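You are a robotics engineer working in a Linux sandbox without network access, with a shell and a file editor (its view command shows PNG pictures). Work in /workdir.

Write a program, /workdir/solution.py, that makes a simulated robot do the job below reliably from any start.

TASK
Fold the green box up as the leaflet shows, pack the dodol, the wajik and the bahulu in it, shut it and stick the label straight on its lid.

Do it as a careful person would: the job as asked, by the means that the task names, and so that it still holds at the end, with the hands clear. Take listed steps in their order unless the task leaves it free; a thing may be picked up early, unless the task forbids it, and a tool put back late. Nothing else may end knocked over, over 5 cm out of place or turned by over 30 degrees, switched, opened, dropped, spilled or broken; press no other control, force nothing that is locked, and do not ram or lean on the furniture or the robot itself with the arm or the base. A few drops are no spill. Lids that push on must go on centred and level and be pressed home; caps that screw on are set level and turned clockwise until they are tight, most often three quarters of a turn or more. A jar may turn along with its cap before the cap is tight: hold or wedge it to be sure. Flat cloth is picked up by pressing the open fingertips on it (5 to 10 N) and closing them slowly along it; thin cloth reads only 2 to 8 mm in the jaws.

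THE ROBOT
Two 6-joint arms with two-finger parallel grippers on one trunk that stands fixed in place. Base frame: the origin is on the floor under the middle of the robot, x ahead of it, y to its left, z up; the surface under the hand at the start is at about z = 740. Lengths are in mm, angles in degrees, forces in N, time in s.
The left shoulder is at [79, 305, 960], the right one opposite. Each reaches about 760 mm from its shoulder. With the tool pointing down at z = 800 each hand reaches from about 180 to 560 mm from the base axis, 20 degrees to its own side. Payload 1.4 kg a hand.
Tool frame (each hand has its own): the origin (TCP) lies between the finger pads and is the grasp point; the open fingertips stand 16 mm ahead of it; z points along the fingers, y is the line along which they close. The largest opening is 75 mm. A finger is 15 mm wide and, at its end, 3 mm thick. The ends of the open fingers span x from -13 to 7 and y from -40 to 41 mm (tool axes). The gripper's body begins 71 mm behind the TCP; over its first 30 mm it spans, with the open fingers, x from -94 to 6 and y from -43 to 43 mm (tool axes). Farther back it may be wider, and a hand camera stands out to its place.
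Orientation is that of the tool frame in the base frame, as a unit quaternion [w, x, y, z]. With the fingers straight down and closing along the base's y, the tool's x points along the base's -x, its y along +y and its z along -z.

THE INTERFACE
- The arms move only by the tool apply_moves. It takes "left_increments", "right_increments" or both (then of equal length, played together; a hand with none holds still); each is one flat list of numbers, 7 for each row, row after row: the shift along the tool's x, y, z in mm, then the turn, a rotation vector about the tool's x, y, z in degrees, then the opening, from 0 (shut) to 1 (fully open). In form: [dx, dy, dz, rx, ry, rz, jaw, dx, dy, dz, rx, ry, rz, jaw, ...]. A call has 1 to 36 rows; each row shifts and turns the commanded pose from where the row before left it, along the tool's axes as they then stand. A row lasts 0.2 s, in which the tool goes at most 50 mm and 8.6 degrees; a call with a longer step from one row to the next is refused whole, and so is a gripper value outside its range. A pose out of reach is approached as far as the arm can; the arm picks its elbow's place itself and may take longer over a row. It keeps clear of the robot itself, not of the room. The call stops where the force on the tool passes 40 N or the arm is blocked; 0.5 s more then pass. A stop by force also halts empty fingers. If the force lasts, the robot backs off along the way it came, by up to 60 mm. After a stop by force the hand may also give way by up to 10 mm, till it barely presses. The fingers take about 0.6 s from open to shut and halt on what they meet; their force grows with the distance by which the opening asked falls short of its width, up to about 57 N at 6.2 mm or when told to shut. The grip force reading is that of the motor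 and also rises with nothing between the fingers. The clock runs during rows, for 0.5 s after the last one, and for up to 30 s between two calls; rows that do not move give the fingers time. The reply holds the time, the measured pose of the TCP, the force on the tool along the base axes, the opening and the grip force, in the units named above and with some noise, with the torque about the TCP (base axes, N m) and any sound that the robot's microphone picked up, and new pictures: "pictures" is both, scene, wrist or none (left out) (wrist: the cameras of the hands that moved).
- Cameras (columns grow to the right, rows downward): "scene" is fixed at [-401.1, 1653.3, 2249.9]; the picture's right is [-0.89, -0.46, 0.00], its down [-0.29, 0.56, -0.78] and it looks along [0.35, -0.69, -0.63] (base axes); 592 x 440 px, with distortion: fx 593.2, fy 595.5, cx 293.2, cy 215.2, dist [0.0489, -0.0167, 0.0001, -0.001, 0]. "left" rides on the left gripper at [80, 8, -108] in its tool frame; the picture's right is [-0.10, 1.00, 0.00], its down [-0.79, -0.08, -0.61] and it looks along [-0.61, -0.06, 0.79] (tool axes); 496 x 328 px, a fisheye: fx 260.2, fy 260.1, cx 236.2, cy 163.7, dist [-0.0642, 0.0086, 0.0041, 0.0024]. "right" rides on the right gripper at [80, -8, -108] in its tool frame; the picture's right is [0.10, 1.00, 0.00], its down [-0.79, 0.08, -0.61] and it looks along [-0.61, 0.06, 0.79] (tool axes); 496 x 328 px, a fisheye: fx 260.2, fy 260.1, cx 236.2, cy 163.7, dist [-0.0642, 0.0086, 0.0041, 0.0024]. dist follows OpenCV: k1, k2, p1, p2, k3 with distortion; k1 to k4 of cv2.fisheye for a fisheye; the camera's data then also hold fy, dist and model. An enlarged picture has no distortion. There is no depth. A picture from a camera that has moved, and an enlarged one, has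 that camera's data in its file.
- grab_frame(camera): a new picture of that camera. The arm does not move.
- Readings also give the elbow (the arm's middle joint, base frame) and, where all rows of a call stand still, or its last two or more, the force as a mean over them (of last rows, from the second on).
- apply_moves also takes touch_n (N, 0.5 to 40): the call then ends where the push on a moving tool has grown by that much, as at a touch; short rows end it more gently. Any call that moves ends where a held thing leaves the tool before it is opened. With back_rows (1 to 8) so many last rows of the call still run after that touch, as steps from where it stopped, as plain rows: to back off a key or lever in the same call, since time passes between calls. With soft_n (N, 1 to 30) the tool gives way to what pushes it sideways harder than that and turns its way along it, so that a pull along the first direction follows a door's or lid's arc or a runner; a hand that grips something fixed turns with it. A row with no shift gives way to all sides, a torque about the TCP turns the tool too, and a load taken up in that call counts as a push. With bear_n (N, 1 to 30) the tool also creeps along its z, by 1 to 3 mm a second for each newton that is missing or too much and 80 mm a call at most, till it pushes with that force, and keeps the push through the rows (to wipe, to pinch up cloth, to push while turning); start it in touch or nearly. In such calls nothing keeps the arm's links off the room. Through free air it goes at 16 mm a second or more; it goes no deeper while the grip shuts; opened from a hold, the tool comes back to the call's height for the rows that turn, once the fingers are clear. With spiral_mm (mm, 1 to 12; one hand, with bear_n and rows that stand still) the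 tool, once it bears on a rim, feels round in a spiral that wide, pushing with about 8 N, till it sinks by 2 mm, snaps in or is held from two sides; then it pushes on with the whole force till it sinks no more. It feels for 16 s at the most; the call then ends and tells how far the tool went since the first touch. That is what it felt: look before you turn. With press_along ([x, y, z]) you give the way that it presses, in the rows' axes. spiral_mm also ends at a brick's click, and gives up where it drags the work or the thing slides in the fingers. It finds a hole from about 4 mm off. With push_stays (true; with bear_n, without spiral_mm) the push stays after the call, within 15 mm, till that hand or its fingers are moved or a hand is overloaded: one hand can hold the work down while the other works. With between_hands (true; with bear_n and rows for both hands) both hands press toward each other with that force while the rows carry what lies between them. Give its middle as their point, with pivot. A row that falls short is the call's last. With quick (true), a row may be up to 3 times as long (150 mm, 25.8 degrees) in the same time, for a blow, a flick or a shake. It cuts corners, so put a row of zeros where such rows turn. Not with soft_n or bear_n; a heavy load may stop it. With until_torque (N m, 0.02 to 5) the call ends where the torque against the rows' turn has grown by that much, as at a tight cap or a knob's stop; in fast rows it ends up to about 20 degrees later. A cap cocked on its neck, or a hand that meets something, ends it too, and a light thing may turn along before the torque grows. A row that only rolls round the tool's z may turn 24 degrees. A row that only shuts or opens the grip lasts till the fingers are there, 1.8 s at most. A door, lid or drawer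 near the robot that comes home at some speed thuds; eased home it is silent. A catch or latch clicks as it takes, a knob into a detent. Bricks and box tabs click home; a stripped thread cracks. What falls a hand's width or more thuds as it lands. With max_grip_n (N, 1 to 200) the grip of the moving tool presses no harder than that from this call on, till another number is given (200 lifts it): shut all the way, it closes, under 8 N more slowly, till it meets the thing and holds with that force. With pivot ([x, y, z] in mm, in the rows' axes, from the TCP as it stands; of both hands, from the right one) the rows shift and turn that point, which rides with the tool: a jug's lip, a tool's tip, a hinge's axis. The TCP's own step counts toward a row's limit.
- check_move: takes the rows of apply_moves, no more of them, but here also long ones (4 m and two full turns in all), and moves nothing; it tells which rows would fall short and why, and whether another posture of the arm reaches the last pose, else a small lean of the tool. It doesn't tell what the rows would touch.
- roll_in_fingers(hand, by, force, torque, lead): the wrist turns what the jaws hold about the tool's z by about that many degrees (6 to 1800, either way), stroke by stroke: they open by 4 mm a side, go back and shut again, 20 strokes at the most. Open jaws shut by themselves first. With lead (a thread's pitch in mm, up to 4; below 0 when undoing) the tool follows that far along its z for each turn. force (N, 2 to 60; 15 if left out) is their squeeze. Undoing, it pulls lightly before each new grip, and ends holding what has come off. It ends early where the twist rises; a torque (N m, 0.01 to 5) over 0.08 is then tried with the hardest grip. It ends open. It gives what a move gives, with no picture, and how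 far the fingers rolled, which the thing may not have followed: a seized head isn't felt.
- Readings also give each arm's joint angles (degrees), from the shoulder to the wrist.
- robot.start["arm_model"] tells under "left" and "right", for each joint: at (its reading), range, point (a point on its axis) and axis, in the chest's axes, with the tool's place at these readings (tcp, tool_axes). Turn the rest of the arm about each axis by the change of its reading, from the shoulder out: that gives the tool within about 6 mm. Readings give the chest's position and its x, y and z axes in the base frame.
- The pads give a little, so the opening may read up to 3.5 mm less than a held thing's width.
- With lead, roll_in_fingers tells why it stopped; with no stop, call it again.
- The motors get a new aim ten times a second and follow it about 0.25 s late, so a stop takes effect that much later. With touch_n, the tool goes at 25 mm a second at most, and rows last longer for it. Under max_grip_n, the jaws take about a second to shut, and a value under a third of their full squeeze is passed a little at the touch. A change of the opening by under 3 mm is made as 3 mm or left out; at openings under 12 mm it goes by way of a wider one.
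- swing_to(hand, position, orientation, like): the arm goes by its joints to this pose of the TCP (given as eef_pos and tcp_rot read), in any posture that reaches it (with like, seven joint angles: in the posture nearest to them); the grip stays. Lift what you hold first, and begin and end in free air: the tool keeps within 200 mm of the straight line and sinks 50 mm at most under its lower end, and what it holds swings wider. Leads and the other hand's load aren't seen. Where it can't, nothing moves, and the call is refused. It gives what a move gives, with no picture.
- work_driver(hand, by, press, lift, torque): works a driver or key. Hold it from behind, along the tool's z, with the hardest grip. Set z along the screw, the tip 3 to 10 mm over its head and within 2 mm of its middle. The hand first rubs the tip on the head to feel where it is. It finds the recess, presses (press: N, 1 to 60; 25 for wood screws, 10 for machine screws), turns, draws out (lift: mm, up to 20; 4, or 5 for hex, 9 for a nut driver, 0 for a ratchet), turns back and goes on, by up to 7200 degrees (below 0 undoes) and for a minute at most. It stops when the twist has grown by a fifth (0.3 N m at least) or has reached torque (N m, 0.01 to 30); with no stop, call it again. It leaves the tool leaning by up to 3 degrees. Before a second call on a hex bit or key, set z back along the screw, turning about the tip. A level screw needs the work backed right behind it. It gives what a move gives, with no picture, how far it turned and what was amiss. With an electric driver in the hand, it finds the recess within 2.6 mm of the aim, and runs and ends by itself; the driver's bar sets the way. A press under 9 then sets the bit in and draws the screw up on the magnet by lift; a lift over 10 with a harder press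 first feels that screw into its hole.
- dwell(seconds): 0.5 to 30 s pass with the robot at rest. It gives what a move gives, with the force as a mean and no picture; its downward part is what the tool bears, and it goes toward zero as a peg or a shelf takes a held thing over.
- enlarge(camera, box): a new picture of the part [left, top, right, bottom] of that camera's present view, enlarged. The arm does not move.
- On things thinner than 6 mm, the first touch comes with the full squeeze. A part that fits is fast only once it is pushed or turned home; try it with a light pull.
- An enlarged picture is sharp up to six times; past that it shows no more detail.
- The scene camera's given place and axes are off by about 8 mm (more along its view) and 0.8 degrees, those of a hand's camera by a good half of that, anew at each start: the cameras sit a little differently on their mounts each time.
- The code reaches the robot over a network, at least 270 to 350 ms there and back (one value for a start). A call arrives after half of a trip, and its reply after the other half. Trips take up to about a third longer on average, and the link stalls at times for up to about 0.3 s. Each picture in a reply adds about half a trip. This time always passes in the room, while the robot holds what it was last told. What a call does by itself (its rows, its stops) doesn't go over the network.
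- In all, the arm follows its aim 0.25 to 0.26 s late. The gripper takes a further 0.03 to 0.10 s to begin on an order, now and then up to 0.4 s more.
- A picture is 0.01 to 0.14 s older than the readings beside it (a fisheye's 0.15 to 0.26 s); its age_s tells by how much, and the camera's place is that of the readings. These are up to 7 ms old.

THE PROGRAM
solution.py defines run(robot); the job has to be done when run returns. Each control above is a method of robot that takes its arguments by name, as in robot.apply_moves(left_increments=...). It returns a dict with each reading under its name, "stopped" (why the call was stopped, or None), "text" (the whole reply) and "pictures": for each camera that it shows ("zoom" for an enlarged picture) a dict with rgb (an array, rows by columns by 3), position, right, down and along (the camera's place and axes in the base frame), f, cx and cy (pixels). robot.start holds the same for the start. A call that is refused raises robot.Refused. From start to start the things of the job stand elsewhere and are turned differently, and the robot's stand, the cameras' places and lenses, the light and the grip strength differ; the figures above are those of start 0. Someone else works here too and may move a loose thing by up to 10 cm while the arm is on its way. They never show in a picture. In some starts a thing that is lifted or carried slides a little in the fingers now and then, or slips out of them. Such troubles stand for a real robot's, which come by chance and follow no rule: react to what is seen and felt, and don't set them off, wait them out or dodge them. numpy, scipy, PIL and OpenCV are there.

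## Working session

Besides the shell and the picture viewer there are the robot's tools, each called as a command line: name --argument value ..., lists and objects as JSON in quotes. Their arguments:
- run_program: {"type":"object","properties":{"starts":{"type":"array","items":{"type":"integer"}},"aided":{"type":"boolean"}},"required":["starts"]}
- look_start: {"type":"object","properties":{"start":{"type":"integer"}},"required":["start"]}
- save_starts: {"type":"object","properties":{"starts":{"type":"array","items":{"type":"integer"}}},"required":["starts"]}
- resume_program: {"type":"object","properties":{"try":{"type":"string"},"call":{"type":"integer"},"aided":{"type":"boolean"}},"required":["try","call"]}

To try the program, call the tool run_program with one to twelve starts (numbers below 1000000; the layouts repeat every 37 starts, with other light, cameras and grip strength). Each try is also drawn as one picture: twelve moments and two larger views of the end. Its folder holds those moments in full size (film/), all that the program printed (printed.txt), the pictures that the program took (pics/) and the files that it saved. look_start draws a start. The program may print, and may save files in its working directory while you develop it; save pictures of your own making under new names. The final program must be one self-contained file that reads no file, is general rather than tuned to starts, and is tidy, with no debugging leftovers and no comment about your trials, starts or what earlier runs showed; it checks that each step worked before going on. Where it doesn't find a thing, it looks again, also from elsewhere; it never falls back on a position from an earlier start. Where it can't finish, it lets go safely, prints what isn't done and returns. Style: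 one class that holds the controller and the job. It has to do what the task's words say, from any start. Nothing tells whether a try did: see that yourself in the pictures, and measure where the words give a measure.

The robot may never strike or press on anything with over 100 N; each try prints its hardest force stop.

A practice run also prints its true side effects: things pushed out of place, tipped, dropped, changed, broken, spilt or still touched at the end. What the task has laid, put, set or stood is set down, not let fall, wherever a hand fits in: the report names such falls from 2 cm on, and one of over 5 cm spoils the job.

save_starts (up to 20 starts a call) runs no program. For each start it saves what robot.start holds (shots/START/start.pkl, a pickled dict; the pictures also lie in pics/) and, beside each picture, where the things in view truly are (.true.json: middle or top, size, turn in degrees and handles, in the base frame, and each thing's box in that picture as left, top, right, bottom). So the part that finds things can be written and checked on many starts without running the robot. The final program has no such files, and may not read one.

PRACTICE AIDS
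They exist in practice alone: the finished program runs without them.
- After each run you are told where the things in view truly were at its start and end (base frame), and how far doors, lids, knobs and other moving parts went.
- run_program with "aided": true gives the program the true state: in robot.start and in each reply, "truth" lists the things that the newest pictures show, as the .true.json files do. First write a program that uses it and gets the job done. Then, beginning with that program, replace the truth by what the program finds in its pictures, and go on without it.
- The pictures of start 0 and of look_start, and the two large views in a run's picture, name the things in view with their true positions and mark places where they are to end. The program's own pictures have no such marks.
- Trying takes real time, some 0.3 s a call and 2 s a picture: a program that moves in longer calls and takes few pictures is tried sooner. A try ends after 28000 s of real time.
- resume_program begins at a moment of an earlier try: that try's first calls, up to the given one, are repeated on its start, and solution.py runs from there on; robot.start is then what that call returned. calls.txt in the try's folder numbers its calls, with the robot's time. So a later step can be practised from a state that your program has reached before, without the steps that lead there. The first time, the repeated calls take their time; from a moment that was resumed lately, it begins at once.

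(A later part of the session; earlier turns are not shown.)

run_program --starts '[9,22,21,8,19]' --aided true

```text
start 9: the program ran to its end; ended at 823 s after 327 calls; force stops 1, the hardest at 40 N; side effects: none; picture: runs/024_start9/film.png
truly, at the start (base frame, mm): green box middle [311.0, 24.0, 741.0], turned -86.0 degrees; dodol middle [483.0, 202.0, 749.0], turned -97.0 degrees; green box inside top [315.0, 25.0, 743.0], turned -86.0 degrees; wajik middle [446.0, 346.0, 749.0], turned 127.0 degrees; bahulu middle [280.0, 440.0, 749.0], turned -47.0 degrees; label middle [361.0, -349.0, 815.0], turned -69.0 degrees; green box right front ear middle [234.0, -99.0, 741.0], turned to -0.0 degrees (shut 90.0, open 0.0); green box right outer wall middle [319.0, -105.0, 741.0], turned to -0.0 degrees (shut 90.0, open 0.0); green box front wall middle [226.0, 19.0, 741.0], turned to 0.0 degrees (shut 90.0, open 0.0); green box right wall top middle [321.0, -140.0, 741.0], turned to 0.0 degrees (shut 90.0, open 0.0); green box left inner wall middle [299.0, 223.0, 741.0], turned to 0.0 degrees (shut 90.0, open 0.0); green box right inner wall middle [323.0, -174.0, 741.0], turned to 0.0 degrees (shut 90.0, open 0.0); green box right back ear middle [402.0, -89.0, 741.0], turned to 0.0 degrees (shut 90.0, open 0.0); green box left wall top middle [301.0, 189.0, 741.0], turned to 0.0 degrees (shut 90.0, open 0.0); green box back wall middle [396.0, 30.0, 741.0], turned to -0.0 degrees (shut 90.0, open 0.0); green box left outer wall middle [303.0, 154.0, 741.0], turned to -0.0 degrees (shut 90.0, open 0.0)
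truly, at the end (base frame, mm): green box middle [335.0, -38.0, 742.0], turned -150.0 degrees; dodol middle [484.0, 213.0, 749.0], turned -92.0 degrees; green box inside top [337.0, -41.0, 743.0], turned -150.0 degrees; wajik middle [446.0, 346.0, 749.0], turned 127.0 degrees; bahulu middle [280.0, 440.0, 749.0], turned -47.0 degrees; label middle [361.0, -349.0, 815.0], turned -69.0 degrees; green box right lid wing middle [326.0, -236.0, 761.0], turned to 34.2 degrees (shut 90.0, open 0.0); green box right back ear middle [274.0, -169.0, 742.0], turned to 1.1 degrees (shut 90.0, open 0.0); green box tuck flap middle [442.0, -225.0, 782.0], turned to 93.3 degrees (shut 90.0, open 0.0); label feeder middle [401.0, -333.0, 777.0], turned -69.0 degrees; green box lid middle [419.0, -185.0, 748.0], turned to 7.3 degrees (shut 90.0, open 0.0); green box front wall middle [298.0, 29.0, 763.0], turned to 44.9 degrees (shut 90.0, open 0.0); green box left front ear middle [401.0, 86.0, 763.0], turned to 0.7 degrees (shut 90.0, open 0.0); green box back wall middle [378.0, -112.0, 742.0], turned to -0.6 degrees (shut 90.0, open 0.0); green box right outer wall middle [222.0, -102.0, 742.0], turned to 0.0 degrees (shut 90.0, open 0.0); green box right wall top middle [192.0, -119.0, 742.0], turned to -0.7 degrees (shut 90.0, open 0.0)
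truly, parts that move: green box right front ear turns from 90 (shut) to 0 (open) degrees: -0 at the start, -1.3 to 1.2 on the way, 0.3 at the end; green box right outer wall turns from 90 (shut) to 0 (open) degrees: -0 at the start, -3.2 to 0.7 on the way, 0 at the end; green box front wall turns from 90 (shut) to 0 (open) degrees: 0 at the start, 0 to 69.4 on the way, 44.9 at the end; green box right wall top turns from 90 (shut) to 0 (open) degrees: 0 at the start, -0.7 to 3.6 on the way, -0.7 at the end; green box left inner wall turns from 90 (shut) to 0 (open) degrees: 0 at the start, 0 to 89.5 on the way, 42.6 at the end; green box right inner wall turns from 90 (shut) to 0 (open) degrees: 0 at the start, -0.4 to 69.8 on the way, 31.6 at the end; green box right back ear turns from 90 (shut) to 0 (open) degrees: 0 at the start, 0 to 1.6 on the way, 1.1 at the end; green box left wall top turns from 90 (shut) to 0 (open) degrees: 0 at the start, 0 to 21 on the way, 5.3 at the end

start 22: the program ran to its end; ended at 697 s after 292 calls; force stops 0; side effects: raya box left dust is still touched; picture: runs/024_start22/film.png
truly, at the start (base frame, mm): green box middle [305.0, -53.0, 741.0], turned -88.0 degrees; dodol middle [567.0, 133.0, 749.0], turned -11.0 degrees; green box inside top [309.0, -52.0, 743.0], turned -88.0 degrees; wajik middle [459.0, 240.0, 749.0], turned 154.0 degrees; bahulu middle [288.0, 271.0, 749.0], turned -12.0 degrees; label middle [579.0, -324.0, 815.0], turned -128.0 degrees; green box left inner wall middle [298.0, 146.0, 741.0], turned to 0.0 degrees (shut 90.0, open 0.0); green box front wall middle [219.0, -55.0, 741.0], turned to -0.0 degrees (shut 90.0, open 0.0); green box left wall top middle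 [300.0, 112.0, 741.0], turned to 0.0 degrees (shut 90.0, open 0.0); green box right front ear middle [224.0, -174.0, 741.0], turned to -0.0 degrees (shut 90.0, open 0.0); green box right outer wall middle [309.0, -183.0, 741.0], turned to -0.0 degrees (shut 90.0, open 0.0); green box left back ear middle [385.0, 69.0, 741.0], turned to 0.0 degrees (shut 90.0, open 0.0); green box back wall middle [390.0, -50.0, 741.0], turned to -0.0 degrees (shut 90.0, open 0.0); green box left outer wall middle [301.0, 77.0, 741.0], turned to -0.0 degrees (shut 90.0, open 0.0); green box right wall top middle [310.0, -217.0, 741.0], turned to 0.0 degrees (shut 90.0, open 0.0); green box right back ear middle [392.0, -169.0, 741.0], turned to 0.0 degrees (shut 90.0, open 0.0)
truly, at the end (base frame, mm): green box middle [148.0, -227.0, 82.0], turned -108.0 degrees; dodol middle [567.0, 133.0, 749.0], turned -11.0 degrees; green box inside top [144.0, -226.0, 83.0], turned -108.0 degrees; wajik middle [459.0, 240.0, 749.0], turned 154.0 degrees; bahulu middle [288.0, 271.0, 749.0], turned -12.0 degrees; label middle [579.0, -324.0, 815.0], turned -128.0 degrees; label feeder middle [614.0, -351.0, 777.0], turned -128.0 degrees
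truly, parts that move: green box left inner wall turns from 90 (shut) to 0 (open) degrees: 0 at the start, -0.3 to 105.8 on the way, 51.2 at the end; green box front wall turns from 90 (shut) to 0 (open) degrees: -0 at the start, -0.5 to 0.2 on the way, -0.5 at the end; green box left wall top turns from 90 (shut) to 0 (open) degrees: 0 at the start, 0 to 12.4 on the way, 0.5 at the end; green box right front ear turns from 90 (shut) to 0 (open) degrees: -0 at the start, -0 to 0.1 on the way, 0.1 at the end; green box right outer wall turns from 90 (shut) to 0 (open) degrees: -0 at the start, -0.7 to 11.5 on the way, -0 at the end; green box left back ear turns from 90 (shut) to 0 (open) degrees: 0 at the start, 0 to 1.3 on the way, 1.2 at the end; green box back wall turns from 90 (shut) to 0 (open) degrees: -0 at the start, -5.7 to 0.5 on the way, -0.2 at the end; green box left outer wall turns from 90 (shut) to 0 (open) degrees: -0 at the start, -0.1 to 8.5 on the way, 0 at the end

start 21: the program ran to its end; ended at 348 s after 153 calls; force stops 2, the hardest at 40 N; side effects: none; picture: runs/024_start21/film.png
truly, at the start (base frame, mm): green box middle [324.0, -73.0, 741.0], turned -74.0 degrees; dodol middle [523.0, 227.0, 749.0], turned -177.0 degrees; green box inside top [328.0, -72.0, 743.0], turned -74.0 degrees; wajik middle [301.0, 406.0, 749.0], turned -122.0 degrees; bahulu middle [433.0, 231.0, 749.0], turned -87.0 degrees; label middle [482.0, -347.0, 815.0], turned -82.0 degrees; green box front wall middle [242.0, -97.0, 741.0], turned to 0.0 degrees (shut 90.0, open 0.0); green box back wall middle [407.0, -50.0, 741.0], turned to -0.0 degrees (shut 90.0, open 0.0); green box right outer wall middle [360.0, -198.0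, 741.0], turned to -0.0 degrees (shut 90.0, open 0.0); green box right front ear middle [276.0, -210.0, 741.0], turned to -0.0 degrees (shut 90.0, open 0.0); green box left outer wall middle [289.0, 52.0, 741.0], turned to -0.0 degrees (shut 90.0, open 0.0); green box right back ear middle [438.0, -164.0, 741.0], turned to 0.0 degrees (shut 90.0, open 0.0); green box left front ear middle [211.0, 18.0, 741.0], turned to -0.0 degrees (shut 90.0, open 0.0); green box left back ear middle [373.0, 64.0, 741.0], turned to 0.0 degrees (shut 90.0, open 0.0); green box right wall top middle [370.0, -232.0, 741.0], turned to 0.0 degrees (shut 90.0, open 0.0); green box lid middle [487.0, -27.0, 741.0], turned to -0.0 degrees (shut 90.0, open 0.0)
truly, at the end (base frame, mm): green box middle [411.0, -86.0, 742.0], turned -89.0 degrees; dodol middle [523.0, 227.0, 749.0], turned -177.0 degrees; green box inside top [415.0, -86.0, 743.0], turned -89.0 degrees; wajik middle [301.0, 406.0, 749.0], turned -122.0 degrees; bahulu middle [433.0, 231.0, 749.0], turned -87.0 degrees; label middle [482.0, -347.0, 815.0], turned -82.0 degrees; green box front wall middle [332.0, -88.0, 760.0], turned to 36.7 degrees (shut 90.0, open 0.0); green box left front ear middle [330.0, 30.0, 759.0], turned to -0.1 degrees (shut 90.0, open 0.0); green box left outer wall middle [408.0, 44.0, 742.0], turned to 0.2 degrees (shut 90.0, open 0.0); green box right front ear middle [336.0, -207.0, 759.0], turned to -0.0 degrees (shut 90.0, open 0.0); green box back wall middle [497.0, -84.0, 742.0], turned to 0.2 degrees (shut 90.0, open 0.0); green box left wall top middle [407.0, 78.0, 742.0], turned to 0.2 degrees (shut 90.0, open 0.0); green box right outer wall middle [415.0, -216.0, 742.0], turned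 to -0.0 degrees (shut 90.0, open 0.0); green box left inner wall middle [407.0, 101.0, 766.0], turned to 50.5 degrees (shut 90.0, open 0.0); green box left back ear middle [492.0, 34.0, 742.0], turned to 0.5 degrees (shut 90.0, open 0.0); green box right wall top middle [415.0, -251.0, 742.0], turned to 0.0 degrees (shut 90.0, open 0.0)
truly, parts that move: green box front wall turns from 90 (shut) to 0 (open) degrees: 0 at the start, 0 to 73.8 on the way, 36.7 at the end; green box back wall turns from 90 (shut) to 0 (open) degrees: -0 at the start, -0.5 to 2.4 on the way, 0.2 at the end; green box right outer wall turns from 90 (shut) to 0 (open) degrees: -0 at the start, -1.8 to 0.5 on the way, -0 at the end; green box right front ear turns from 90 (shut) to 0 (open) degrees: -0 at the start, -0 to 0.1 on the way, -0 at the end; green box left outer wall turns from 90 (shut) to 0 (open) degrees: -0 at the start, -0.1 to 9.2 on the way, 0.2 at the end; green box right back ear turns from 90 (shut) to 0 (open) degrees: 0 at the start, 0 to 0.2 on the way, 0.1 at the end; green box left front ear turns from 90 (shut) to 0 (open) degrees: -0 at the start, -0.1 to -0 on the way, -0.1 at the end; green box left back ear turns from 90 (shut) to 0 (open) degrees: 0 at the start, 0 to 0.6 on the way, 0.5 at the end

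start 8: the program ran to its end; ended at 804 s after 306 calls; force stops 0; side effects: none; picture: runs/024_start8/film.png
truly, at the start (base frame, mm): green box middle [349.0, -46.0, 741.0], turned -103.0 degrees; dodol middle [472.0, 275.0, 749.0], turned -50.0 degrees; green box inside top [353.0, -47.0, 743.0], turned -103.0 degrees; wajik middle [443.0, 404.0, 749.0], turned 6.0 degrees; bahulu middle [268.0, 157.0, 749.0], turned 124.0 degrees; label middle [525.0, -305.0, 815.0], turned -103.0 degrees; green box front wall middle [266.0, -27.0, 741.0], turned to 0.0 degrees (shut 90.0, open 0.0); green box right outer wall middle [321.0, -173.0, 741.0], turned to -0.0 degrees (shut 90.0, open 0.0); green box right front ear middle [241.0, -143.0, 741.0], turned to -0.0 degrees (shut 90.0, open 0.0); green box back wall middle [433.0, -65.0, 741.0], turned to -0.0 degrees (shut 90.0, open 0.0); green box right wall top middle [313.0, -207.0, 741.0], turned to 0.0 degrees (shut 90.0, open 0.0); green box right back ear middle [405.0, -180.0, 741.0], turned to 0.0 degrees (shut 90.0, open 0.0); green box right inner wall middle [306.0, -240.0, 741.0], turned to 0.0 degrees (shut 90.0, open 0.0); green box left front ear middle [293.0, 89.0, 741.0], turned to -0.0 degrees (shut 90.0, open 0.0); green box left outer wall middle [378.0, 81.0, 741.0], turned to -0.0 degrees (shut 90.0, open 0.0); green box left inner wall middle [393.0, 149.0, 741.0], turned to 0.0 degrees (shut 90.0, open 0.0)
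truly, at the end (base frame, mm): green box middle [332.0, 105.0, 742.0], turned -171.0 degrees; dodol middle [472.0, 275.0, 749.0], turned -50.0 degrees; green box inside top [333.0, 101.0, 743.0], turned -171.0 degrees; wajik middle [443.0, 404.0, 749.0], turned 6.0 degrees; bahulu middle [267.0, 178.0, 749.0], turned 104.0 degrees; label middle [525.0, -305.0, 815.0], turned -103.0 degrees; green box front wall middle [324.0, 158.0, 773.0], turned to 91.1 degrees (shut 90.0, open 0.0); green box tuck flap middle [367.0, -119.0, 769.0], turned to 78.9 degrees (shut 90.0, open 0.0); green box back wall middle [345.0, 20.0, 742.0], turned to 0.0 degrees (shut 90.0, open 0.0); green box left front ear middle [434.0, 190.0, 772.0], turned to -39.8 degrees (shut 90.0, open 0.0); green box left outer wall middle [461.0, 125.0, 742.0], turned to 0.0 degrees (shut 90.0, open 0.0); green box right front ear middle [210.0, 156.0, 772.0], turned to -39.8 degrees (shut 90.0, open 0.0); green box lid middle [358.0, -62.0, 742.0], turned to -0.0 degrees (shut 90.0, open 0.0); green box right lid wing middle [249.0, -79.0, 742.0], turned to 0.8 degrees (shut 90.0, open 0.0); green box left back ear middle [463.0, 40.0, 742.0], turned to 0.6 degrees (shut 90.0, open 0.0); green box right outer wall middle [204.0, 85.0, 742.0], turned to -0.0 degrees (shut 90.0, open 0.0)
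truly, parts that move: green box front wall turns from 90 (shut) to 0 (open) degrees: 0 at the start, 0 to 158.7 on the way, 91.1 at the end; green box right outer wall turns from 90 (shut) to 0 (open) degrees: -0 at the start, -0.1 to 11 on the way, -0 at the end; green box right front ear turns from 90 (shut) to 0 (open) degrees: -0 at the start, -70.7 to 0.7 on the way, -39.8 at the end; green box back wall turns from 90 (shut) to 0 (open) degrees: -0 at the start, -0.1 to 2.6 on the way, 0 at the end; green box right wall top turns from 90 (shut) to 0 (open) degrees: 0 at the start, 0 to 12.9 on the way, 0.4 at the end; green box right back ear turns from 90 (shut) to 0 (open) degrees: 0 at the start, 0 to 1.3 on the way, 1.2 at the end; green box right inner wall turns from 90 (shut) to 0 (open) degrees: 0 at the start, 0 to 101.8 on the way, 50.1 at the end; green box left front ear turns from 90 (shut) to 0 (open) degrees: -0 at the start, -70.7 to 0.7 on the way, -39.8 at the end

start 19: the program ran to its end; ended at 811 s after 331 calls; force stops 0; side effects: raya box flap is still touched; raya box right dust is still touched; picture: runs/024_start19/film.png
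truly, at the start (base frame, mm): green box middle [343.0, 121.0, 741.0], turned -106.0 degrees; dodol middle [522.0, 490.0, 749.0], turned 60.0 degrees; green box inside top [347.0, 120.0, 743.0], turned -106.0 degrees; wajik middle [497.0, 344.0, 749.0], turned 119.0 degrees; bahulu middle [410.0, 464.0, 749.0], turned -160.0 degrees; label middle [550.0, -291.0, 815.0], turned -87.0 degrees; green box right outer wall middle [306.0, -4.0, 741.0], turned to -0.0 degrees (shut 90.0, open 0.0); green box right wall top middle [296.0, -37.0, 741.0], turned to 0.0 degrees (shut 90.0, open 0.0); green box right front ear middle [229.0, 31.0, 741.0], turned to -0.0 degrees (shut 90.0, open 0.0); green box right inner wall middle [287.0, -70.0, 741.0], turned to 0.0 degrees (shut 90.0, open 0.0); green box right back ear middle [390.0, -17.0, 741.0], turned to 0.0 degrees (shut 90.0, open 0.0); green box front wall middle [261.0, 145.0, 741.0], turned to 0.0 degrees (shut 90.0, open 0.0); green box left inner wall middle [399.0, 312.0, 741.0], turned to 0.0 degrees (shut 90.0, open 0.0); green box back wall middle [425.0, 97.0, 741.0], turned to -0.0 degrees (shut 90.0, open 0.0); green box left front ear middle [296.0, 259.0, 741.0], turned to -0.0 degrees (shut 90.0, open 0.0); green box left wall top middle [389.0, 279.0, 741.0], turned to 0.0 degrees (shut 90.0, open 0.0)
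truly, at the end (base frame, mm): green box middle [126.0, 70.0, 189.0], turned -89.0 degrees; dodol middle [522.0, 490.0, 749.0], turned 60.0 degrees; green box inside top [124.0, 71.0, 192.0], turned -89.0 degrees; wajik middle [497.0, 344.0, 749.0], turned 119.0 degrees; bahulu middle [410.0, 464.0, 749.0], turned -160.0 degrees; label middle [550.0, -291.0, 815.0], turned -87.0 degrees
truly, parts that move: green box right outer wall turns from 90 (shut) to 0 (open) degrees: -0 at the start, -1.4 to 9.6 on the way, 0 at the end; green box right wall top turns from 90 (shut) to 0 (open) degrees: 0 at the start, -4.5 to 27.9 on the way, 10.1 at the end; green box right front ear turns from 90 (shut) to 0 (open) degrees: -0 at the start, -0 to 0.3 on the way, 0.2 at the end; green box right inner wall turns from 90 (shut) to 0 (open) degrees: 0 at the start, 0 to 87.8 on the way, 44.8 at the end; green box right back ear turns from 90 (shut) to 0 (open) degrees: 0 at the start, 0 to 0.7 on the way, 0.7 at the end; green box front wall turns from 90 (shut) to 0 (open) degrees: 0 at the start, 0 to 0.5 on the way, 0.2 at the end; green box left inner wall turns from 90 (shut) to 0 (open) degrees: 0 at the start, -0.4 to 94.7 on the way, 48.8 at the end; green box back wall turns from 90 (shut) to 0 (open) degrees: -0 at the start, -1.1 to -0 on the way, -1.1 at the end
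```

```bash
cd /workdir; ./sm.sh runs/024_start{9,22,21,8,19}/out.txt | sed -E 's/ \| [^!]*$/&/' | cut -c1-230
```

```text
# runs/024_start9/out.txt

98 lever left inner l [318 15 -88] c41 | li=1(-0)
119 lever right inner r [317 16. -88] c50 | ri=19(19)
143 fold right inner 115 r [312 13 -89] c60 !SNAG the flap is not in the fingers | rt=17(1) ri=23(38)
162 lever left inner l [308 43 -93] c68 | li=18(18) rt=17(1) ri=23(38)
183 fold left inner 115 l [308 43 -93. ] !STOPPED stopped in row 13 (left hand): the held thing left the tool; t !SNAG the arm stopped: stopped in row 13 (left hand): the held thing le | lt=4(1) li=22(21) rt=17(1) ri=23(37)
197 fold left inner 115 l [314 19 -92] c85 | lt=17(7) li=38(46) rt=16(1) ri=23(37)
211 slide by left inner l [315 5 -92] to [ 235 12 -100] !STOPPED stopped in row 8 (left hand): the held thing left the tool; th !SNAG the arm stopped: stopped in row 8 (left hand): the held thing lef | lt=13(7) li=41(46) rt=16(1) 
223 slide by left inner l [303 4 -96] to [ 245. 31 -104] c99 | lt=16(7) li=39(46) rt=15(1) ri=23(37)
236 lever tuck r [ 246 16 -102] c105 | tuck=3(3) lt=14(7) li=39(45) rt=15(1) ri=23(37)
260 lever tuck r [ 250 12 -102. ] c114 | tuck=19(21) lt=11(7) li=40(45) rt=15(1) ri=23(37)
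280 fold tuck 152 r [ 251 12 -102. ] c124 | tuck=12(15) lt=10(7) rt=20(1) ri=25(37)
321 lever tuck r [ 235 19 -102] c134 | tuck=23(25) rt=20(1) ri=25(37)
342 fold tuck 152 r [ 234 22 -103] !STOPPED stopped in row 18 (right hand): the held thing left the tool;  !SNAG the arm stopped: stopped in row 18 (right hand): the held thing l | tuck=26(36) rt=20(0) ri=25(37)
361 fold tuck 152 l [ 220 30 -103] !STOPPED stopped in row 10 (left hand): the held thing left the tool; t !SNAG the arm stopped: stopped in row 10 (left hand): the held thing le | tuck=40(36) lt=10(6) rt=13(0) ri=20(37)
387 fold tuck 152 l [ 219 32 -102] c164 !STOPPED stopped in row 10 (left hand): the arm was blocked; the comman !SNAG the arm stopped: stopped in row 10 (left hand): the arm was block | lid=0(10) tuck=81(78) rt=13(0) ri=20(37)
407 slide by tuck r [211 30 -96] to [ 247 40 -136] c175 | tuck=81(78)
427 lever left wing r [ 259 14 -133. ] c181 !STOPPED stopped in row 12 (right hand): the arm was blocked (hand on s !SNAG the arm stopped: stopped in row 12 (right hand): the arm was bloc | lw=15(16)
453 fold left wing 152 r [ 257 9 -133] !STOPPED stopped in row 30 (right hand): the held thing left the tool;  !SNAG the arm stopped: stopped in row 30 (right hand): the held thing l | lw=45(43)
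472 fold left wing 152 r [ 261 -9 -136] c200 !STOPPED stopped in row 11 (right hand): the force on the tool passed i !SNAG the arm stopped: stopped in row 11 (right hand): the force on the NONE | lid=6(9) lw=70(74)
494 fold left wing 152 l [ 249 -45 -143] c211 | tuck=75(71) lw=92(90)
534 fold tuck 152 r [ 250 -43 -143] c221 | tuck=94(94)
572 slide by tuck r [ 248 -50 -143] to [ 314 -27 -151] c230 | tuck=93(94)
588 lever front r [ 311 -25 -150] c237 !STOPPED stopped in row 12 (right hand): the held thing left the tool;  !SNAG the arm stopped: stopped in row 12 (right hand): the held thing l | front=7(6)
612 lever front r [ 313 -25 -149] c248 | front=20(22)
634 fold front 150 r [ 309 -25 -150. ] !STOPPED stopped in row 14 (right hand): the held thing left the tool;  !SNAG the arm stopped: stopped in row 14 (right hand): the held thing l | front=32(33)
649 fold front 150 r [ 323 -43 -151] !STOPPED stopped in row 12 (right hand): the held thing left the tool;  !SNAG the arm stopped: stopped in row 12 (right hand): the held thing l | front=33(35)
668 lever right wing r [ 337 -57 -154] c273 | rw=26(25)
693 fold front 150 r [ 333 -53 -150] !STOPPED stopped in row 10 (right hand): the held thing left the tool;  !SNAG the arm stopped: stopped in row 10 (right hand): the held thing l | front=32(35)
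709 fold front 110 r [ 333 -55 -151. ] !STOPPED stopped in row 12 (right hand): the held thing left the tool;  !SNAG the arm stopped: stopped in row 12 (right hand): the held thing l NONE | front=37(36)
725 fold front 110 r [ 334 -56 -152. ] !STOPPED stopped in row 12 (right hand): the held thing left the tool;  !SNAG the arm stopped: stopped in row 12 (right hand): the held thing l NONE | front=39(38)
743 push front l [ 337 -57 -153] c312 | front=45(46) tuck=90(93) ri=36(32)
799 fold right wing 110 r [ 338. -54. -153] !STOPPED stopped in row 14 (right hand): the held thing left the tool;  !SNAG the arm stopped: stopped in row 14 (right hand): the held thing l | ri=36(32) rw=38(34)
# runs/024_start22/out.txt

92 lever left inner l [302 -58. -89] c41 | li=18(20)
114 fold left inner 115 l [300. -58 -88] !STOPPED stopped in row 13 (left hand): the held thing left the tool; t !SNAG the arm stopped: stopped in row 13 (left hand): the held thing le | lt=12(1) li=15(22)
125 fold left inner 115 l [308 -86 -88] c57 | lt=25(1) li=31(53)
139 lever right inner r [306. -89 -87] c64 | lt=24(1) li=31(53) ri=19(20)
162 fold right inner 115 r [301 -90 -88] !STOPPED stopped in row 14 (right hand): the held thing left the tool;  !SNAG the arm stopped: stopped in row 14 (right hand): the held thing l | lt=19(1) li=28(52) rt=8(1) ri=20(22)
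176 fold right inner 115 r [307 -65 -89] !STOPPED stopped in row 12 (right hand): the held thing left the tool;  !SNAG the arm stopped: stopped in row 12 (right hand): the held thing l NONE | lt=20(1) li=28(52) rt=9(1) ri=20(27)
191 fold right inner 115 r [302 -57 -88] c90 | lt=17(1) li=28(52) rt=16(1) ri=36(49)
206 slide by left inner l [297. -47 -88] to [ 257 -120 -96] c97 | lt=19(1) li=37(53) rt=16(1) ri=36(48)
220 lever tuck r [ 257 -129 -94] c103 | tuck=10(11) lt=12(1) li=41(53) rt=16(1) ri=36(48)
243 lever tuck r [ 256. -130 -94] c113 | tuck=26(26) lt=9(1) li=44(53) rt=16(1) ri=36(48)
268 fold tuck 152 r [ 251. -130 -94] !STOPPED stopped in row 14 (right hand): the held thing left the tool;  !SNAG the arm stopped: stopped in row 14 (right hand): the held thing l | tuck=27(30) lt=5(1) li=48(53) rt=16(1) ri=36(48
280 lever left wing r [ 223 -128 -93] c129 | lt=5(1) li=48(53) lw=21(21) rt=11(1) ri=34(48)
306 fold left wing 152 r [ 222. -129 -94] !STOPPED stopped in row 14 (right hand): the held thing left the tool;  !SNAG the arm stopped: stopped in row 14 (right hand): the held thing l | lt=5(1) lw=104(25) rt=11(1) ri=34(48)
325 lever right wing r [ 213 -141 -97] c149 | rt=10(1) ri=32(48) rw=26(24)
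350 fold right wing 152 r [ 211 -141. -97. ] !STOPPED stopped in row 12 (right hand): the held thing left the tool;  !SNAG the arm stopped: stopped in row 12 (right hand): the held thing l | rt=10(1) ri=34(48) rw=28(27)
367 fold tuck 152 r [ 223 -126 -90] !STOPPED stopped in row 12 (right hand): the held thing left the tool;  !SNAG the arm stopped: stopped in row 12 (right hand): the held thing l | tuck=30(30) rt=10(1) ri=37(48)
383 fold tuck 110 r [ 201 -126 -89] !STOPPED stopped in row 12 (right hand): the held thing left the tool;  !SNAG the arm stopped: stopped in row 12 (right hand): the held thing l NONE | tuck=29(30) rt=9(1) ri=39(48)
400 fold left wing 152 r [ 195 -125 -89] !STOPPED stopped in row 14 (right hand): the held thing left the tool;  !SNAG the arm stopped: stopped in row 14 (right hand): the held thing l | lw=34(30) rt=8(1) ri=39(48)
418 fold left wing 152 r [ 192 -130 -93] !STOPPED stopped in row 14 (right hand): the held thing left the tool;  !SNAG the arm stopped: stopped in row 14 (right hand): the held thing l | lw=39(36) rt=8(1) ri=39(48)
435 push left wing l [ 183 -146 -98] c203 | li=55(52) lw=100(102) rt=8(1) ri=39(47) rw=26(20)
484 fold right wing 110 r [ 182 -145 -99] !STOPPED stopped in row 14 (right hand): the held thing left the tool;  !SNAG the arm stopped: stopped in row 14 (right hand): the held thing l | li=55(52) rt=6(0) ri=37(47) rw=32(29)
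503 fold right wing 110 r [ 184 -131 -96] !STOPPED stopped in row 14 (right hand): the held thing left the tool;  !SNAG the arm stopped: stopped in row 14 (right hand): the held thing l | li=55(52) rt=6(0) ri=37(47) rw=35(33)
516 fold right wing 110 r [ 189. -121 -93] c231 | li=55(52) rt=6(0) ri=37(46) rw=56(56)
531 push right wing r [ 193 -121 -90] c240 | li=55(51) rt=7(0) ri=42(46) rw=84(84)
571 fold tuck 92 r [ 194. -122 -90] !STOPPED stopped in row 12 (right hand): the held thing left the tool;  !SNAG the arm stopped: stopped in row 12 (right hand): the held thing l NONE NONE NONE NONE NONE NONE NONE
636 fold tuck 110 r [ 140 -228 -109] NONE c274 NONE NONE NONE NONE NONE NONE NONE
# runs/024_start21/out.txt

90 lever right inner r [331 -76 -74] c41 !STOPPED stopped in row 1 (right hand): the force on the tool passed it !SNAG the arm stopped: stopped in row 1 (right hand): the force on the  | ri=3(0)
108 lever left inner l [331 -75 -74] c52 | li=15(15)
146 fold left inner 115 l [330. -76 -74] !STOPPED stopped in row 15 (left hand): the held thing left the tool; t !SNAG the arm stopped: stopped in row 15 (left hand): the held thing le | lt=23(1) li=21(28)
161 fold left inner 115 l [344 -97. -75. ] c72 | lt=10(1) li=44(53)
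175 lever front r [350 -98 -73] c79 | front=9(12) lt=7(1) li=42(53)
198 lever front r [ 348 -100 -74. ] c88 | front=24(26) lt=7(1) li=42(53)
220 fold front 150 l [ 347 -101 -74] !STOPPED stopped in row 16 (left hand): the held thing left the tool; t !SNAG the arm stopped: stopped in row 16 (left hand): the held thing le | front=32(32) lt=7(1) li=42(52)
238 fold front 110 l [369 -91 -76] !STOPPED stopped in row 14 (left hand): the held thing left the tool; t !SNAG the arm stopped: stopped in row 14 (left hand): the held thing le NONE | front=35(35) lfe=4(-0) lt=7(1) li=42(52)
254 fold front 92 l [374 -94 -76] !STOPPED stopped in row 12 (left hand): the held thing left the tool; t !SNAG the arm stopped: stopped in row 12 (left hand): the held thing le | front=37(36) lt=7(1) li=42(51)
267 fold front 110 r [390 -87 -80] !STOPPED stopped in row 10 (right hand): the held thing left the tool;  !SNAG the arm stopped: stopped in row 10 (right hand): the held thing l | front=36(36) lt=7(0) li=42(51)
283 fold front 92 l [399 -95 -83] !STOPPED stopped in row 12 (left hand): the held thing left the tool; t !SNAG the arm stopped: stopped in row 12 (left hand): the held thing le | front=37(37) lt=7(0) li=42(51)
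305 fold front 110 r [415 -90 -87] !STOPPED stopped in row 8 (right hand): the force on the tool passed it !SNAG the arm stopped: stopped in row 8 (right hand): the force on the  | front=35(37) lt=7(0) li=42(51)
322 fold front 92 l [415 -92 -87] !STOPPED stopped in row 10 (left hand): the held thing left the tool; t !SNAG the arm stopped: stopped in row 10 (left hand): the held thing le NONE | front=37(37) lfe=3(-0) lt=7(0) li=42(50)
# runs/024_start8/out.txt

85 lever left inner l [ 360 -50 -103] c41 | li=19(19)
103 fold left inner 115 l [ 359 -52 -102] !STOPPED stopped in row 14 (left hand): the held thing left the tool; t !SNAG the arm stopped: stopped in row 14 (left hand): the held thing le | lt=8(1) li=20(23)
115 fold left inner 115 l [ 356 -80 -102] !STOPPED stopped in row 12 (left hand): the held thing left the tool; t !SNAG the arm stopped: stopped in row 12 (left hand): the held thing le NONE | lt=13(1) li=16(28)
131 fold left inner 115 l [ 351 -88 -104. ] c66 | lt=19(1) li=35(54)
145 lever right inner r [ 348 -93 -103] c73 | lt=19(1) li=35(54) ri=19(19)
167 fold right inner 115 r [ 345 -95 -104] !STOPPED stopped in row 14 (right hand): the held thing left the tool;  !SNAG the arm stopped: stopped in row 14 (right hand): the held thing l | lt=16(1) li=33(54) rt=2(1) ri=24(22)
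181 fold right inner 115 r [ 356 -72 -104] !STOPPED stopped in row 14 (right hand): the held thing left the tool;  !SNAG the arm stopped: stopped in row 14 (right hand): the held thing l | lt=15(1) li=33(53) rt=12(1) ri=18(26)
195 fold right inner 115 r [ 357 -40 -101] c98 | lt=14(1) li=33(53) rt=21(1) ri=33(52)
209 lever front r [ 359 -31 -102. ] c106 | front=21(20) lt=14(1) li=33(53) rt=21(1) ri=33(52)
235 fold front 110 l [ 356 -33 -101] !STOPPED stopped in row 16 (left hand): the held thing left the tool; t !SNAG the arm stopped: stopped in row 16 (left hand): the held thing le | front=32(32) lfe=4(1) lt=14(1) li=33(53) rt=21(
254 fold front 110 r [ 382. -39 -102] !STOPPED stopped in row 12 (right hand): the held thing left the tool;  !SNAG the arm stopped: stopped in row 12 (right hand): the held thing l NONE | front=33(33) lt=12(0) li=35(53) rt=16(0) 
276 fold front 92 l [ 388 -41 -102] c134 | front=48(48) lt=12(0) li=35(52) rt=16(0) ri=32(51)
295 push front l [ 397 -48 -103] c143 | front=52(53) lt=12(0) li=35(52) rt=13(0) ri=32(51)
343 push front l [ 398 -49 -103] c156 | front=53(54) lt=12(0) li=35(52) rt=11(0) ri=32(51)
395 push front r [ 396 -50 -103] c169 !STOPPED right hand out of reach, approached as far as the arm can row  !SNAG the arm stopped: right hand out of reach, approached as far as th | front=75(74) lfe=1(-14) lt=13(0) li=38(52) rfe
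457 push front r [ 398 -30 -104] !STOPPED stopped in row 6 (left hand): the arm was blocked (hand on som !SNAG the arm stopped: stopped in row 6 (left hand): the arm was blocke | front=75(75)
475 push front l [ 418 41 -107. ] c195 | front=95(95) lfe=-14(-40) rfe=-13(-40)
530 slide by front l [ 418 42 -107] to [ 378 37 -171] c207 | front=91(91)
548 lever tuck r [ 379 43. -170] c213 | tuck=23(25)
571 fold tuck 152 r [ 379 43 -170] !STOPPED stopped in row 12 (right hand): the held thing left the tool;  !SNAG the arm stopped: stopped in row 12 (right hand): the held thing l | tuck=25(25)
587 lever left wing r [ 368 61 -169] c230 !STOPPED stopped in row 12 (right hand): the arm was blocked (hand on s !SNAG the arm stopped: stopped in row 12 (right hand): the arm was bloc | lw=9(10)
614 lever left wing r [ 364 56 -170] c241 !STOPPED stopped in row 12 (right hand): the arm was blocked; the comma !SNAG the arm stopped: stopped in row 12 (right hand): the arm was bloc !STOPPED stopped in row 1 (right hand): the 
640 fold left wing 152 r [ 370 55 -169] !STOPPED stopped in row 14 (right hand): the held thing left the tool;  !SNAG the arm stopped: stopped in row 14 (right hand): the held thing l | lw=51(36)
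661 fold left wing 152 r [ 353 59 -173] c263 | lw=100(77)
701 fold left wing 152 r [ 345 66 -172] c274 | lw=89(90)
734 fold tuck 152 r [ 347 68 -173] !STOPPED stopped in row 12 (right hand): the held thing left the tool;  !SNAG the arm stopped: stopped in row 12 (right hand): the held thing l | tuck=27(26)
748 fold tuck 110 r [ 344 88 -172. ] c290 | tuck=57(56)
763 push tuck r [ 344 98 -172. ] c299 | tuck=78(79)
# runs/024_start19/out.txt

101 lever left inner l [ 329 125 -105] c43 | li=18(20)
126 fold left inner 115 l [ 326 123 -104] !STOPPED stopped in row 12 (left hand): the held thing left the tool; t !SNAG the arm stopped: stopped in row 12 (left hand): the held thing le | lt=14(1) li=16(26)
137 fold left inner 115 l [ 317 114 -105] !STOPPED stopped in row 16 (left hand): the held thing left the tool; t !SNAG the arm stopped: stopped in row 16 (left hand): the held thing le | lt=11(1) li=25(32)
150 slide by left inner l [ 308 76 -104] to [249 69 -72] c66 | lt=11(1) li=31(41)
165 lever right inner r [257 44 -71] c72 | lt=8(1) li=29(41) ri=19(20)
188 fold right inner 115 r [255 44 -73] c82 | lt=6(1) li=28(40) rt=10(-1) ri=13(22)
206 fold left inner 115 l [247 75 -75] c89 | lt=12(2) li=39(50) rt=10(-1) ri=13(23)
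220 fold right inner 115 r [265. 70 -75] !STOPPED stopped in row 14 (right hand): the held thing left the tool;  !SNAG the arm stopped: stopped in row 14 (right hand): the held thing l | lt=8(2) li=34(49) rt=15(1) ri=19(30)
234 fold right inner 115 r [265. 100 -77] c105 | rt=12(10) ri=44(46)
249 lever tuck l [254 99 -77] c113 | tuck=15(19) ri=42(46)
275 fold tuck 152 l [250 100 -77] !STOPPED stopped in row 13 (left hand): the held thing left the tool; t !SNAG the arm stopped: stopped in row 13 (left hand): the held thing le | tuck=28(28)
290 fold tuck 152 l [223 95 -77] !STOPPED stopped in row 16 (left hand): the held thing left the tool; t !SNAG the arm stopped: stopped in row 16 (left hand): the held thing le | tuck=39(38)
305 fold tuck 152 l [193 94 -77] !STOPPED stopped in row 10 (left hand): the held thing left the tool; t !SNAG the arm stopped: stopped in row 10 (left hand): the held thing le NONE NONE NONE NONE NONE NONE NONE
351 lever left wing l [112 73 -87] NONE c161 NONE NONE NONE NONE NONE NONE NONE
414 lever right wing l [112 73 -87] NONE c186 NONE NONE NONE NONE NONE NONE NONE
480 lever left wing l [112 73 -87] NONE c210 NONE NONE NONE NONE NONE NONE NONE
538 lever right wing l [112 73 -87] NONE c235 NONE NONE NONE NONE NONE NONE NONE
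608 lever left wing l [112 73 -87] NONE c260 NONE NONE NONE NONE NONE NONE NONE
673 lever right wing l [112 73 -87] NONE c285 NONE NONE NONE NONE NONE NONE NONE
742 lever left wing l [112 73 -87] NONE c310 NONE NONE NONE NONE NONE NONE NONE
```

```bash
cd /workdir && sed -n '/=== lever left inner/,/=== slide by left inner/p' runs/024_start22/out.txt | grep -v "^steps" | cut -c1-330 | head -70; grep -h STOPPED runs/024_start*/out.txt | sed -E 's/row [0-9]+/row N/; s/(left|right) hand/H/; s/[0-9.]+/#/g' | sort | uniq -c
```

```text
=== lever left inner by left t=92.8 cost -30 along [  0.5   0.  -10. ] box [302.1 -58.  -89.6] 
  look left [40] hits 197 0.89 misfit 4 place [302.1 -58.2 -89.6]   0.1s
[41] near x1.00 t=98.4 | l tip[-195.7   -3.1    7.7] err[-0.5 -3.1 -1.9] F[-0.1  0.5  0.2] w74.9 B305,-53,741,-88,0
[44] press x1.00 t=103.6 | l tip[-196.     2.8    1.9] err[-2.8  2.7  1. ] F[-1.9  0.7 22.4] w68.2 B305,-52,742,-88,0 lwt=0.9
[45] lift x1.00 t=112.0 | l tip[-187.1    0.6   24.7] err[0.4 0.5 0.8] F[-2.3 -1.7 21.2] w60.8 B305,-54,742,-88,0 liw=48.8 lwt=1.9
[46] leave x1.00 t=114.9 | l tip[-196.    -1.6   64.8] err[-0.7 -1.7 -0.5] F[ 1.2 -0.2 -0.7] w74.6 B301,-53,742,-87,0 liw=19.9
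  look left [47] hits 182 0.86 misfit 1 place [300.  -58.4 -88.4] NEW li=18(20)~1.5 0.2s
=== fold left inner 115 by left t=114.9 cost -33 along [  0.   0. -10.] box [300.  -58.4 -88.4] 
  look left [49] hits 194 0.91 misfit 1 place [300.6 -58.5 -88.4]   0.1s
   STOPPED stopped in row 13 (left hand): the held thing left the tool; the commanded pose is now the measured one
SNAG the arm stopped: stopped in row 13 (left hand): the held thing left the tool; the commanded pose is now the measured one
  look left [54] hits 213 0.85 misfit 0 place [308.1 -86.2 -88.2] NEW lt=12(1)~7.9 li=15(22)~8.3 0.4s
=== fold left inner 115 by left t=125.9 cost -33 along [  0.   0. -10.] box [308.1 -86.2 -88.2] 
  look left [56] hits 188 0.88 misfit 5 place [307.5 -87.8 -88.3]  lt=5(1)~6.8 li=17(22)~7.3 0.1s
[57] pinch x1.00 t=133.7 | l tip[-170.7   -0.5   24.7] err[ -6.   -0.3 -12.9] F[-0.8 -1.8  0.1] w1.9 B312,-80,742,-87,0 liw=70.5 low=8.5 lwt=12.4
[58] over x1.00 t=135.4 | l tip[-161.9    1.2   12.2] err[ -0.5   1.7 -11.6] F[-2.3  1.   3.9] w1.9 B315,-87,742,-86,0 liw=105.8 lwt=8.8
[59] back x1.00 t=137.1 | l tip[-179.4   -0.9   12.9] err[ -7.2  -0.4 -11.6] F[1.4 0.2 1.8] w1.9 B308,-73,742,-87,0 liw=84.3 lwt=4.6
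[60] leave x1.00 t=139.5 | l tip[-176.4    0.5   78.9] err[-0.2  1.1 -0.4] F[ 0.2  0.3 -0.1] w33.9 B308,-86,742,-87,0 liw=53.3 low=0.6 lwt=1.3
  look left [61] hits 200 0.72 misfit 1 place [306.  -89.4 -87.9] NEW lt=25(1)~7.5 li=31(53)~7.9 0.2s
=== lever right inner by right t=139.5 cost -33 along [ -0.5   0.  -10. ] box [306.  -89.4 -87.9] 
  look right [63] hits 208 0.88 misfit 2 place [304.8 -90.  -88.2]  lt=24(1)~10.6 li=31(53)~11.6 0.1s
[64] near x1.00 t=146.7 | r tip[196.   -2.6   8. ] err[-1.5 -2.3 -1.7] F[-0.6 -0.7  0.4] w74.9 B308,-86,742,-87,0 liw=53.3 low=0.6 lwt=1.3
[67] press x1.00 t=151.8 | r tip[197.3   1.5  -0.1] err[ 1.8  1.9 -1. ] F[ 2.3  0.7 21.2] w67.8 B308,-87,742,-87,0 liw=53.2 lwt=1.2
[68] lift x1.00 t=160.0 | r tip[188.8   2.2  24.9] err[-0.9  2.5  1. ] F[ 0.7 -0.8 22.8] w60.5 B308,-86,742,-87,0 liw=53.0 lwt=1.2 riw=47.9 rwt=2.0
[69] leave x1.00 t=162.9 | r tip[196.9  -0.4  65.8] err[-0.4 -0.1  0.6] F[-0.  -0.3 -1. ] w74.6 B306,-86,742,-87,0 liw=53.0 lwt=1.2 riw=19.6
  look right [70] hits 181 0.83 misfit 0 place [301.8 -90.2 -88.9] NEW lt=24(1)~11.3 li=31(53)~11.8 ri=19(20)~1.0 0.2s
=== fold right inner 115 by right t=162.9 cost -33 along [  0.   0. -10.] box [301.8 -90.2 -88.9] 
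  look right [72] hits 186 0.84 misfit 1 place [302.4 -90.2 -88.9]  lt=24(1)~11.3 li=31(53)~11.8 0.1s
   STOPPED stopped in row 14 (right hand): the held thing left the tool; the commanded pose is now the measured one
SNAG the arm stopped: stopped in row 14 (right hand): the held thing left the tool; the commanded pose is now the measured one
  look right [78] hits 229 0.89 misfit 1 place [307.2 -65.8 -89.5] NEW lt=19(1)~7.5 li=28(52)~8.9 rt=8(1)~7.6 ri=20(22)~8.0 0.4s
=== fold right inner 115 by right t=176.4 cost -33 along [ -0.   0. -10.] box [307.2 -65.8 -89.5] 
  look right [80] hits 188 0.85 misfit 7 place [307.2 -63.8 -89.4]  lt=19(1)~11.2 li=28(52)~11.8 0.1s
   STOPPED stopped in row 12 (right hand): the held thing left the tool; the commanded pose is now the measured one
SNAG the arm stopped: stopped in row 12 (right hand): the held thing left the tool; the commanded pose is now the measured one
  look right [85] NONE 1.3s
  look right [87] hits 316 0.87 misfit 2 place [302.2 -57.2 -88.3] NEW lt=20(1)~6.8 li=28(52)~8.1 rt=9(1)~8.1 ri=20(27)~8.1 0.2s
=== fold right inner 115 by right t=191.8 cost -33 along [ -0.   0. -10.] box [302.2 -57.2 -88.3] 
  look right [89] hits 188 0.71 misfit 4 place [302.6 -56.8 -88.1]  lt=20(1)~10.2 li=28(52)~11.8 0.1s
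[90] pinch x1.00 t=200.3 | r tip[167.6  -2.5  28.7] err[ 1.7 -3.3 -7.3] F[ 0.   0.4 -1.5] w1.9 B307,-52,744,-87,1 lbe=0.9 lfe=0.7 liw=51.9 low=0.9 lwt=0.8 riw=64.5 row=11.5 rwt=13.1
[91] over x1.00 t=202.0 | r tip[151.6  -5.6  14.9] err[ -5.2  -3.1 -12.5] F[ 1.  -0.2  1.1] w1.9 B305,-35,742,-87,0 lbe=0.9 lfe=1.0 liw=51.9 lwt=0.8 riw=96.4 row=4.5 rwt=12.1
[92] back x1.00 t=203.7 | r tip[174.7  -8.7  19.6] err[ 5.4 -6.2 -8.9] F[-1.2  1.2 -0.5] w1.9 B299,-58,743,-86,1 lbe=0.9 lfe=1.0 liw=51.8 low=0.8 lwt=0.8 riw=75.3 row=5.6 rwt=6.2
[93] leave x1.00 t=206.2 | r tip[173.   -2.5  84.7] err[-0.1  0.1  1.4] F[-0.9  0.4 -1.2] w33.9 B300,-41,742,-87,0 lbe=1.1 lfe=1.0 liw=51.8 low=0.6 lwt=0.8 riw=48.7 rwt=1.2
  look right [94] hits 257 0.86 misfit 6 place [297.  -47.6 -88.1] NEW lt=17(1)~7.0 li=28(52)~8.3 rt=16(1)~6.6 ri=36(49)~6.7 0.2s
=== slide by left inner by left t=206.2 cost -33 along [  0.   0. -10.] box [297.  -47.6 -88.1] to [ 257.2 -120.6  -96.1]
      1    STOPPED H out of reach, approached as far as the arm can row N (row #: the arm would meet the other arm; short by # mm and # degrees)
      3    STOPPED stopped in row N (H): the arm was blocked (hand on something outside); the commanded pose is now the measured one
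      2    STOPPED stopped in row N (H): the arm was blocked; the commanded pose is now the measured one
      3    STOPPED stopped in row N (H): the force on the tool passed its limit at # N (the readings are from after the stop); the commanded pose is now the measured one
     48    STOPPED stopped in row N (H): the held thing left the tool; the commanded pose is now the measured one
```

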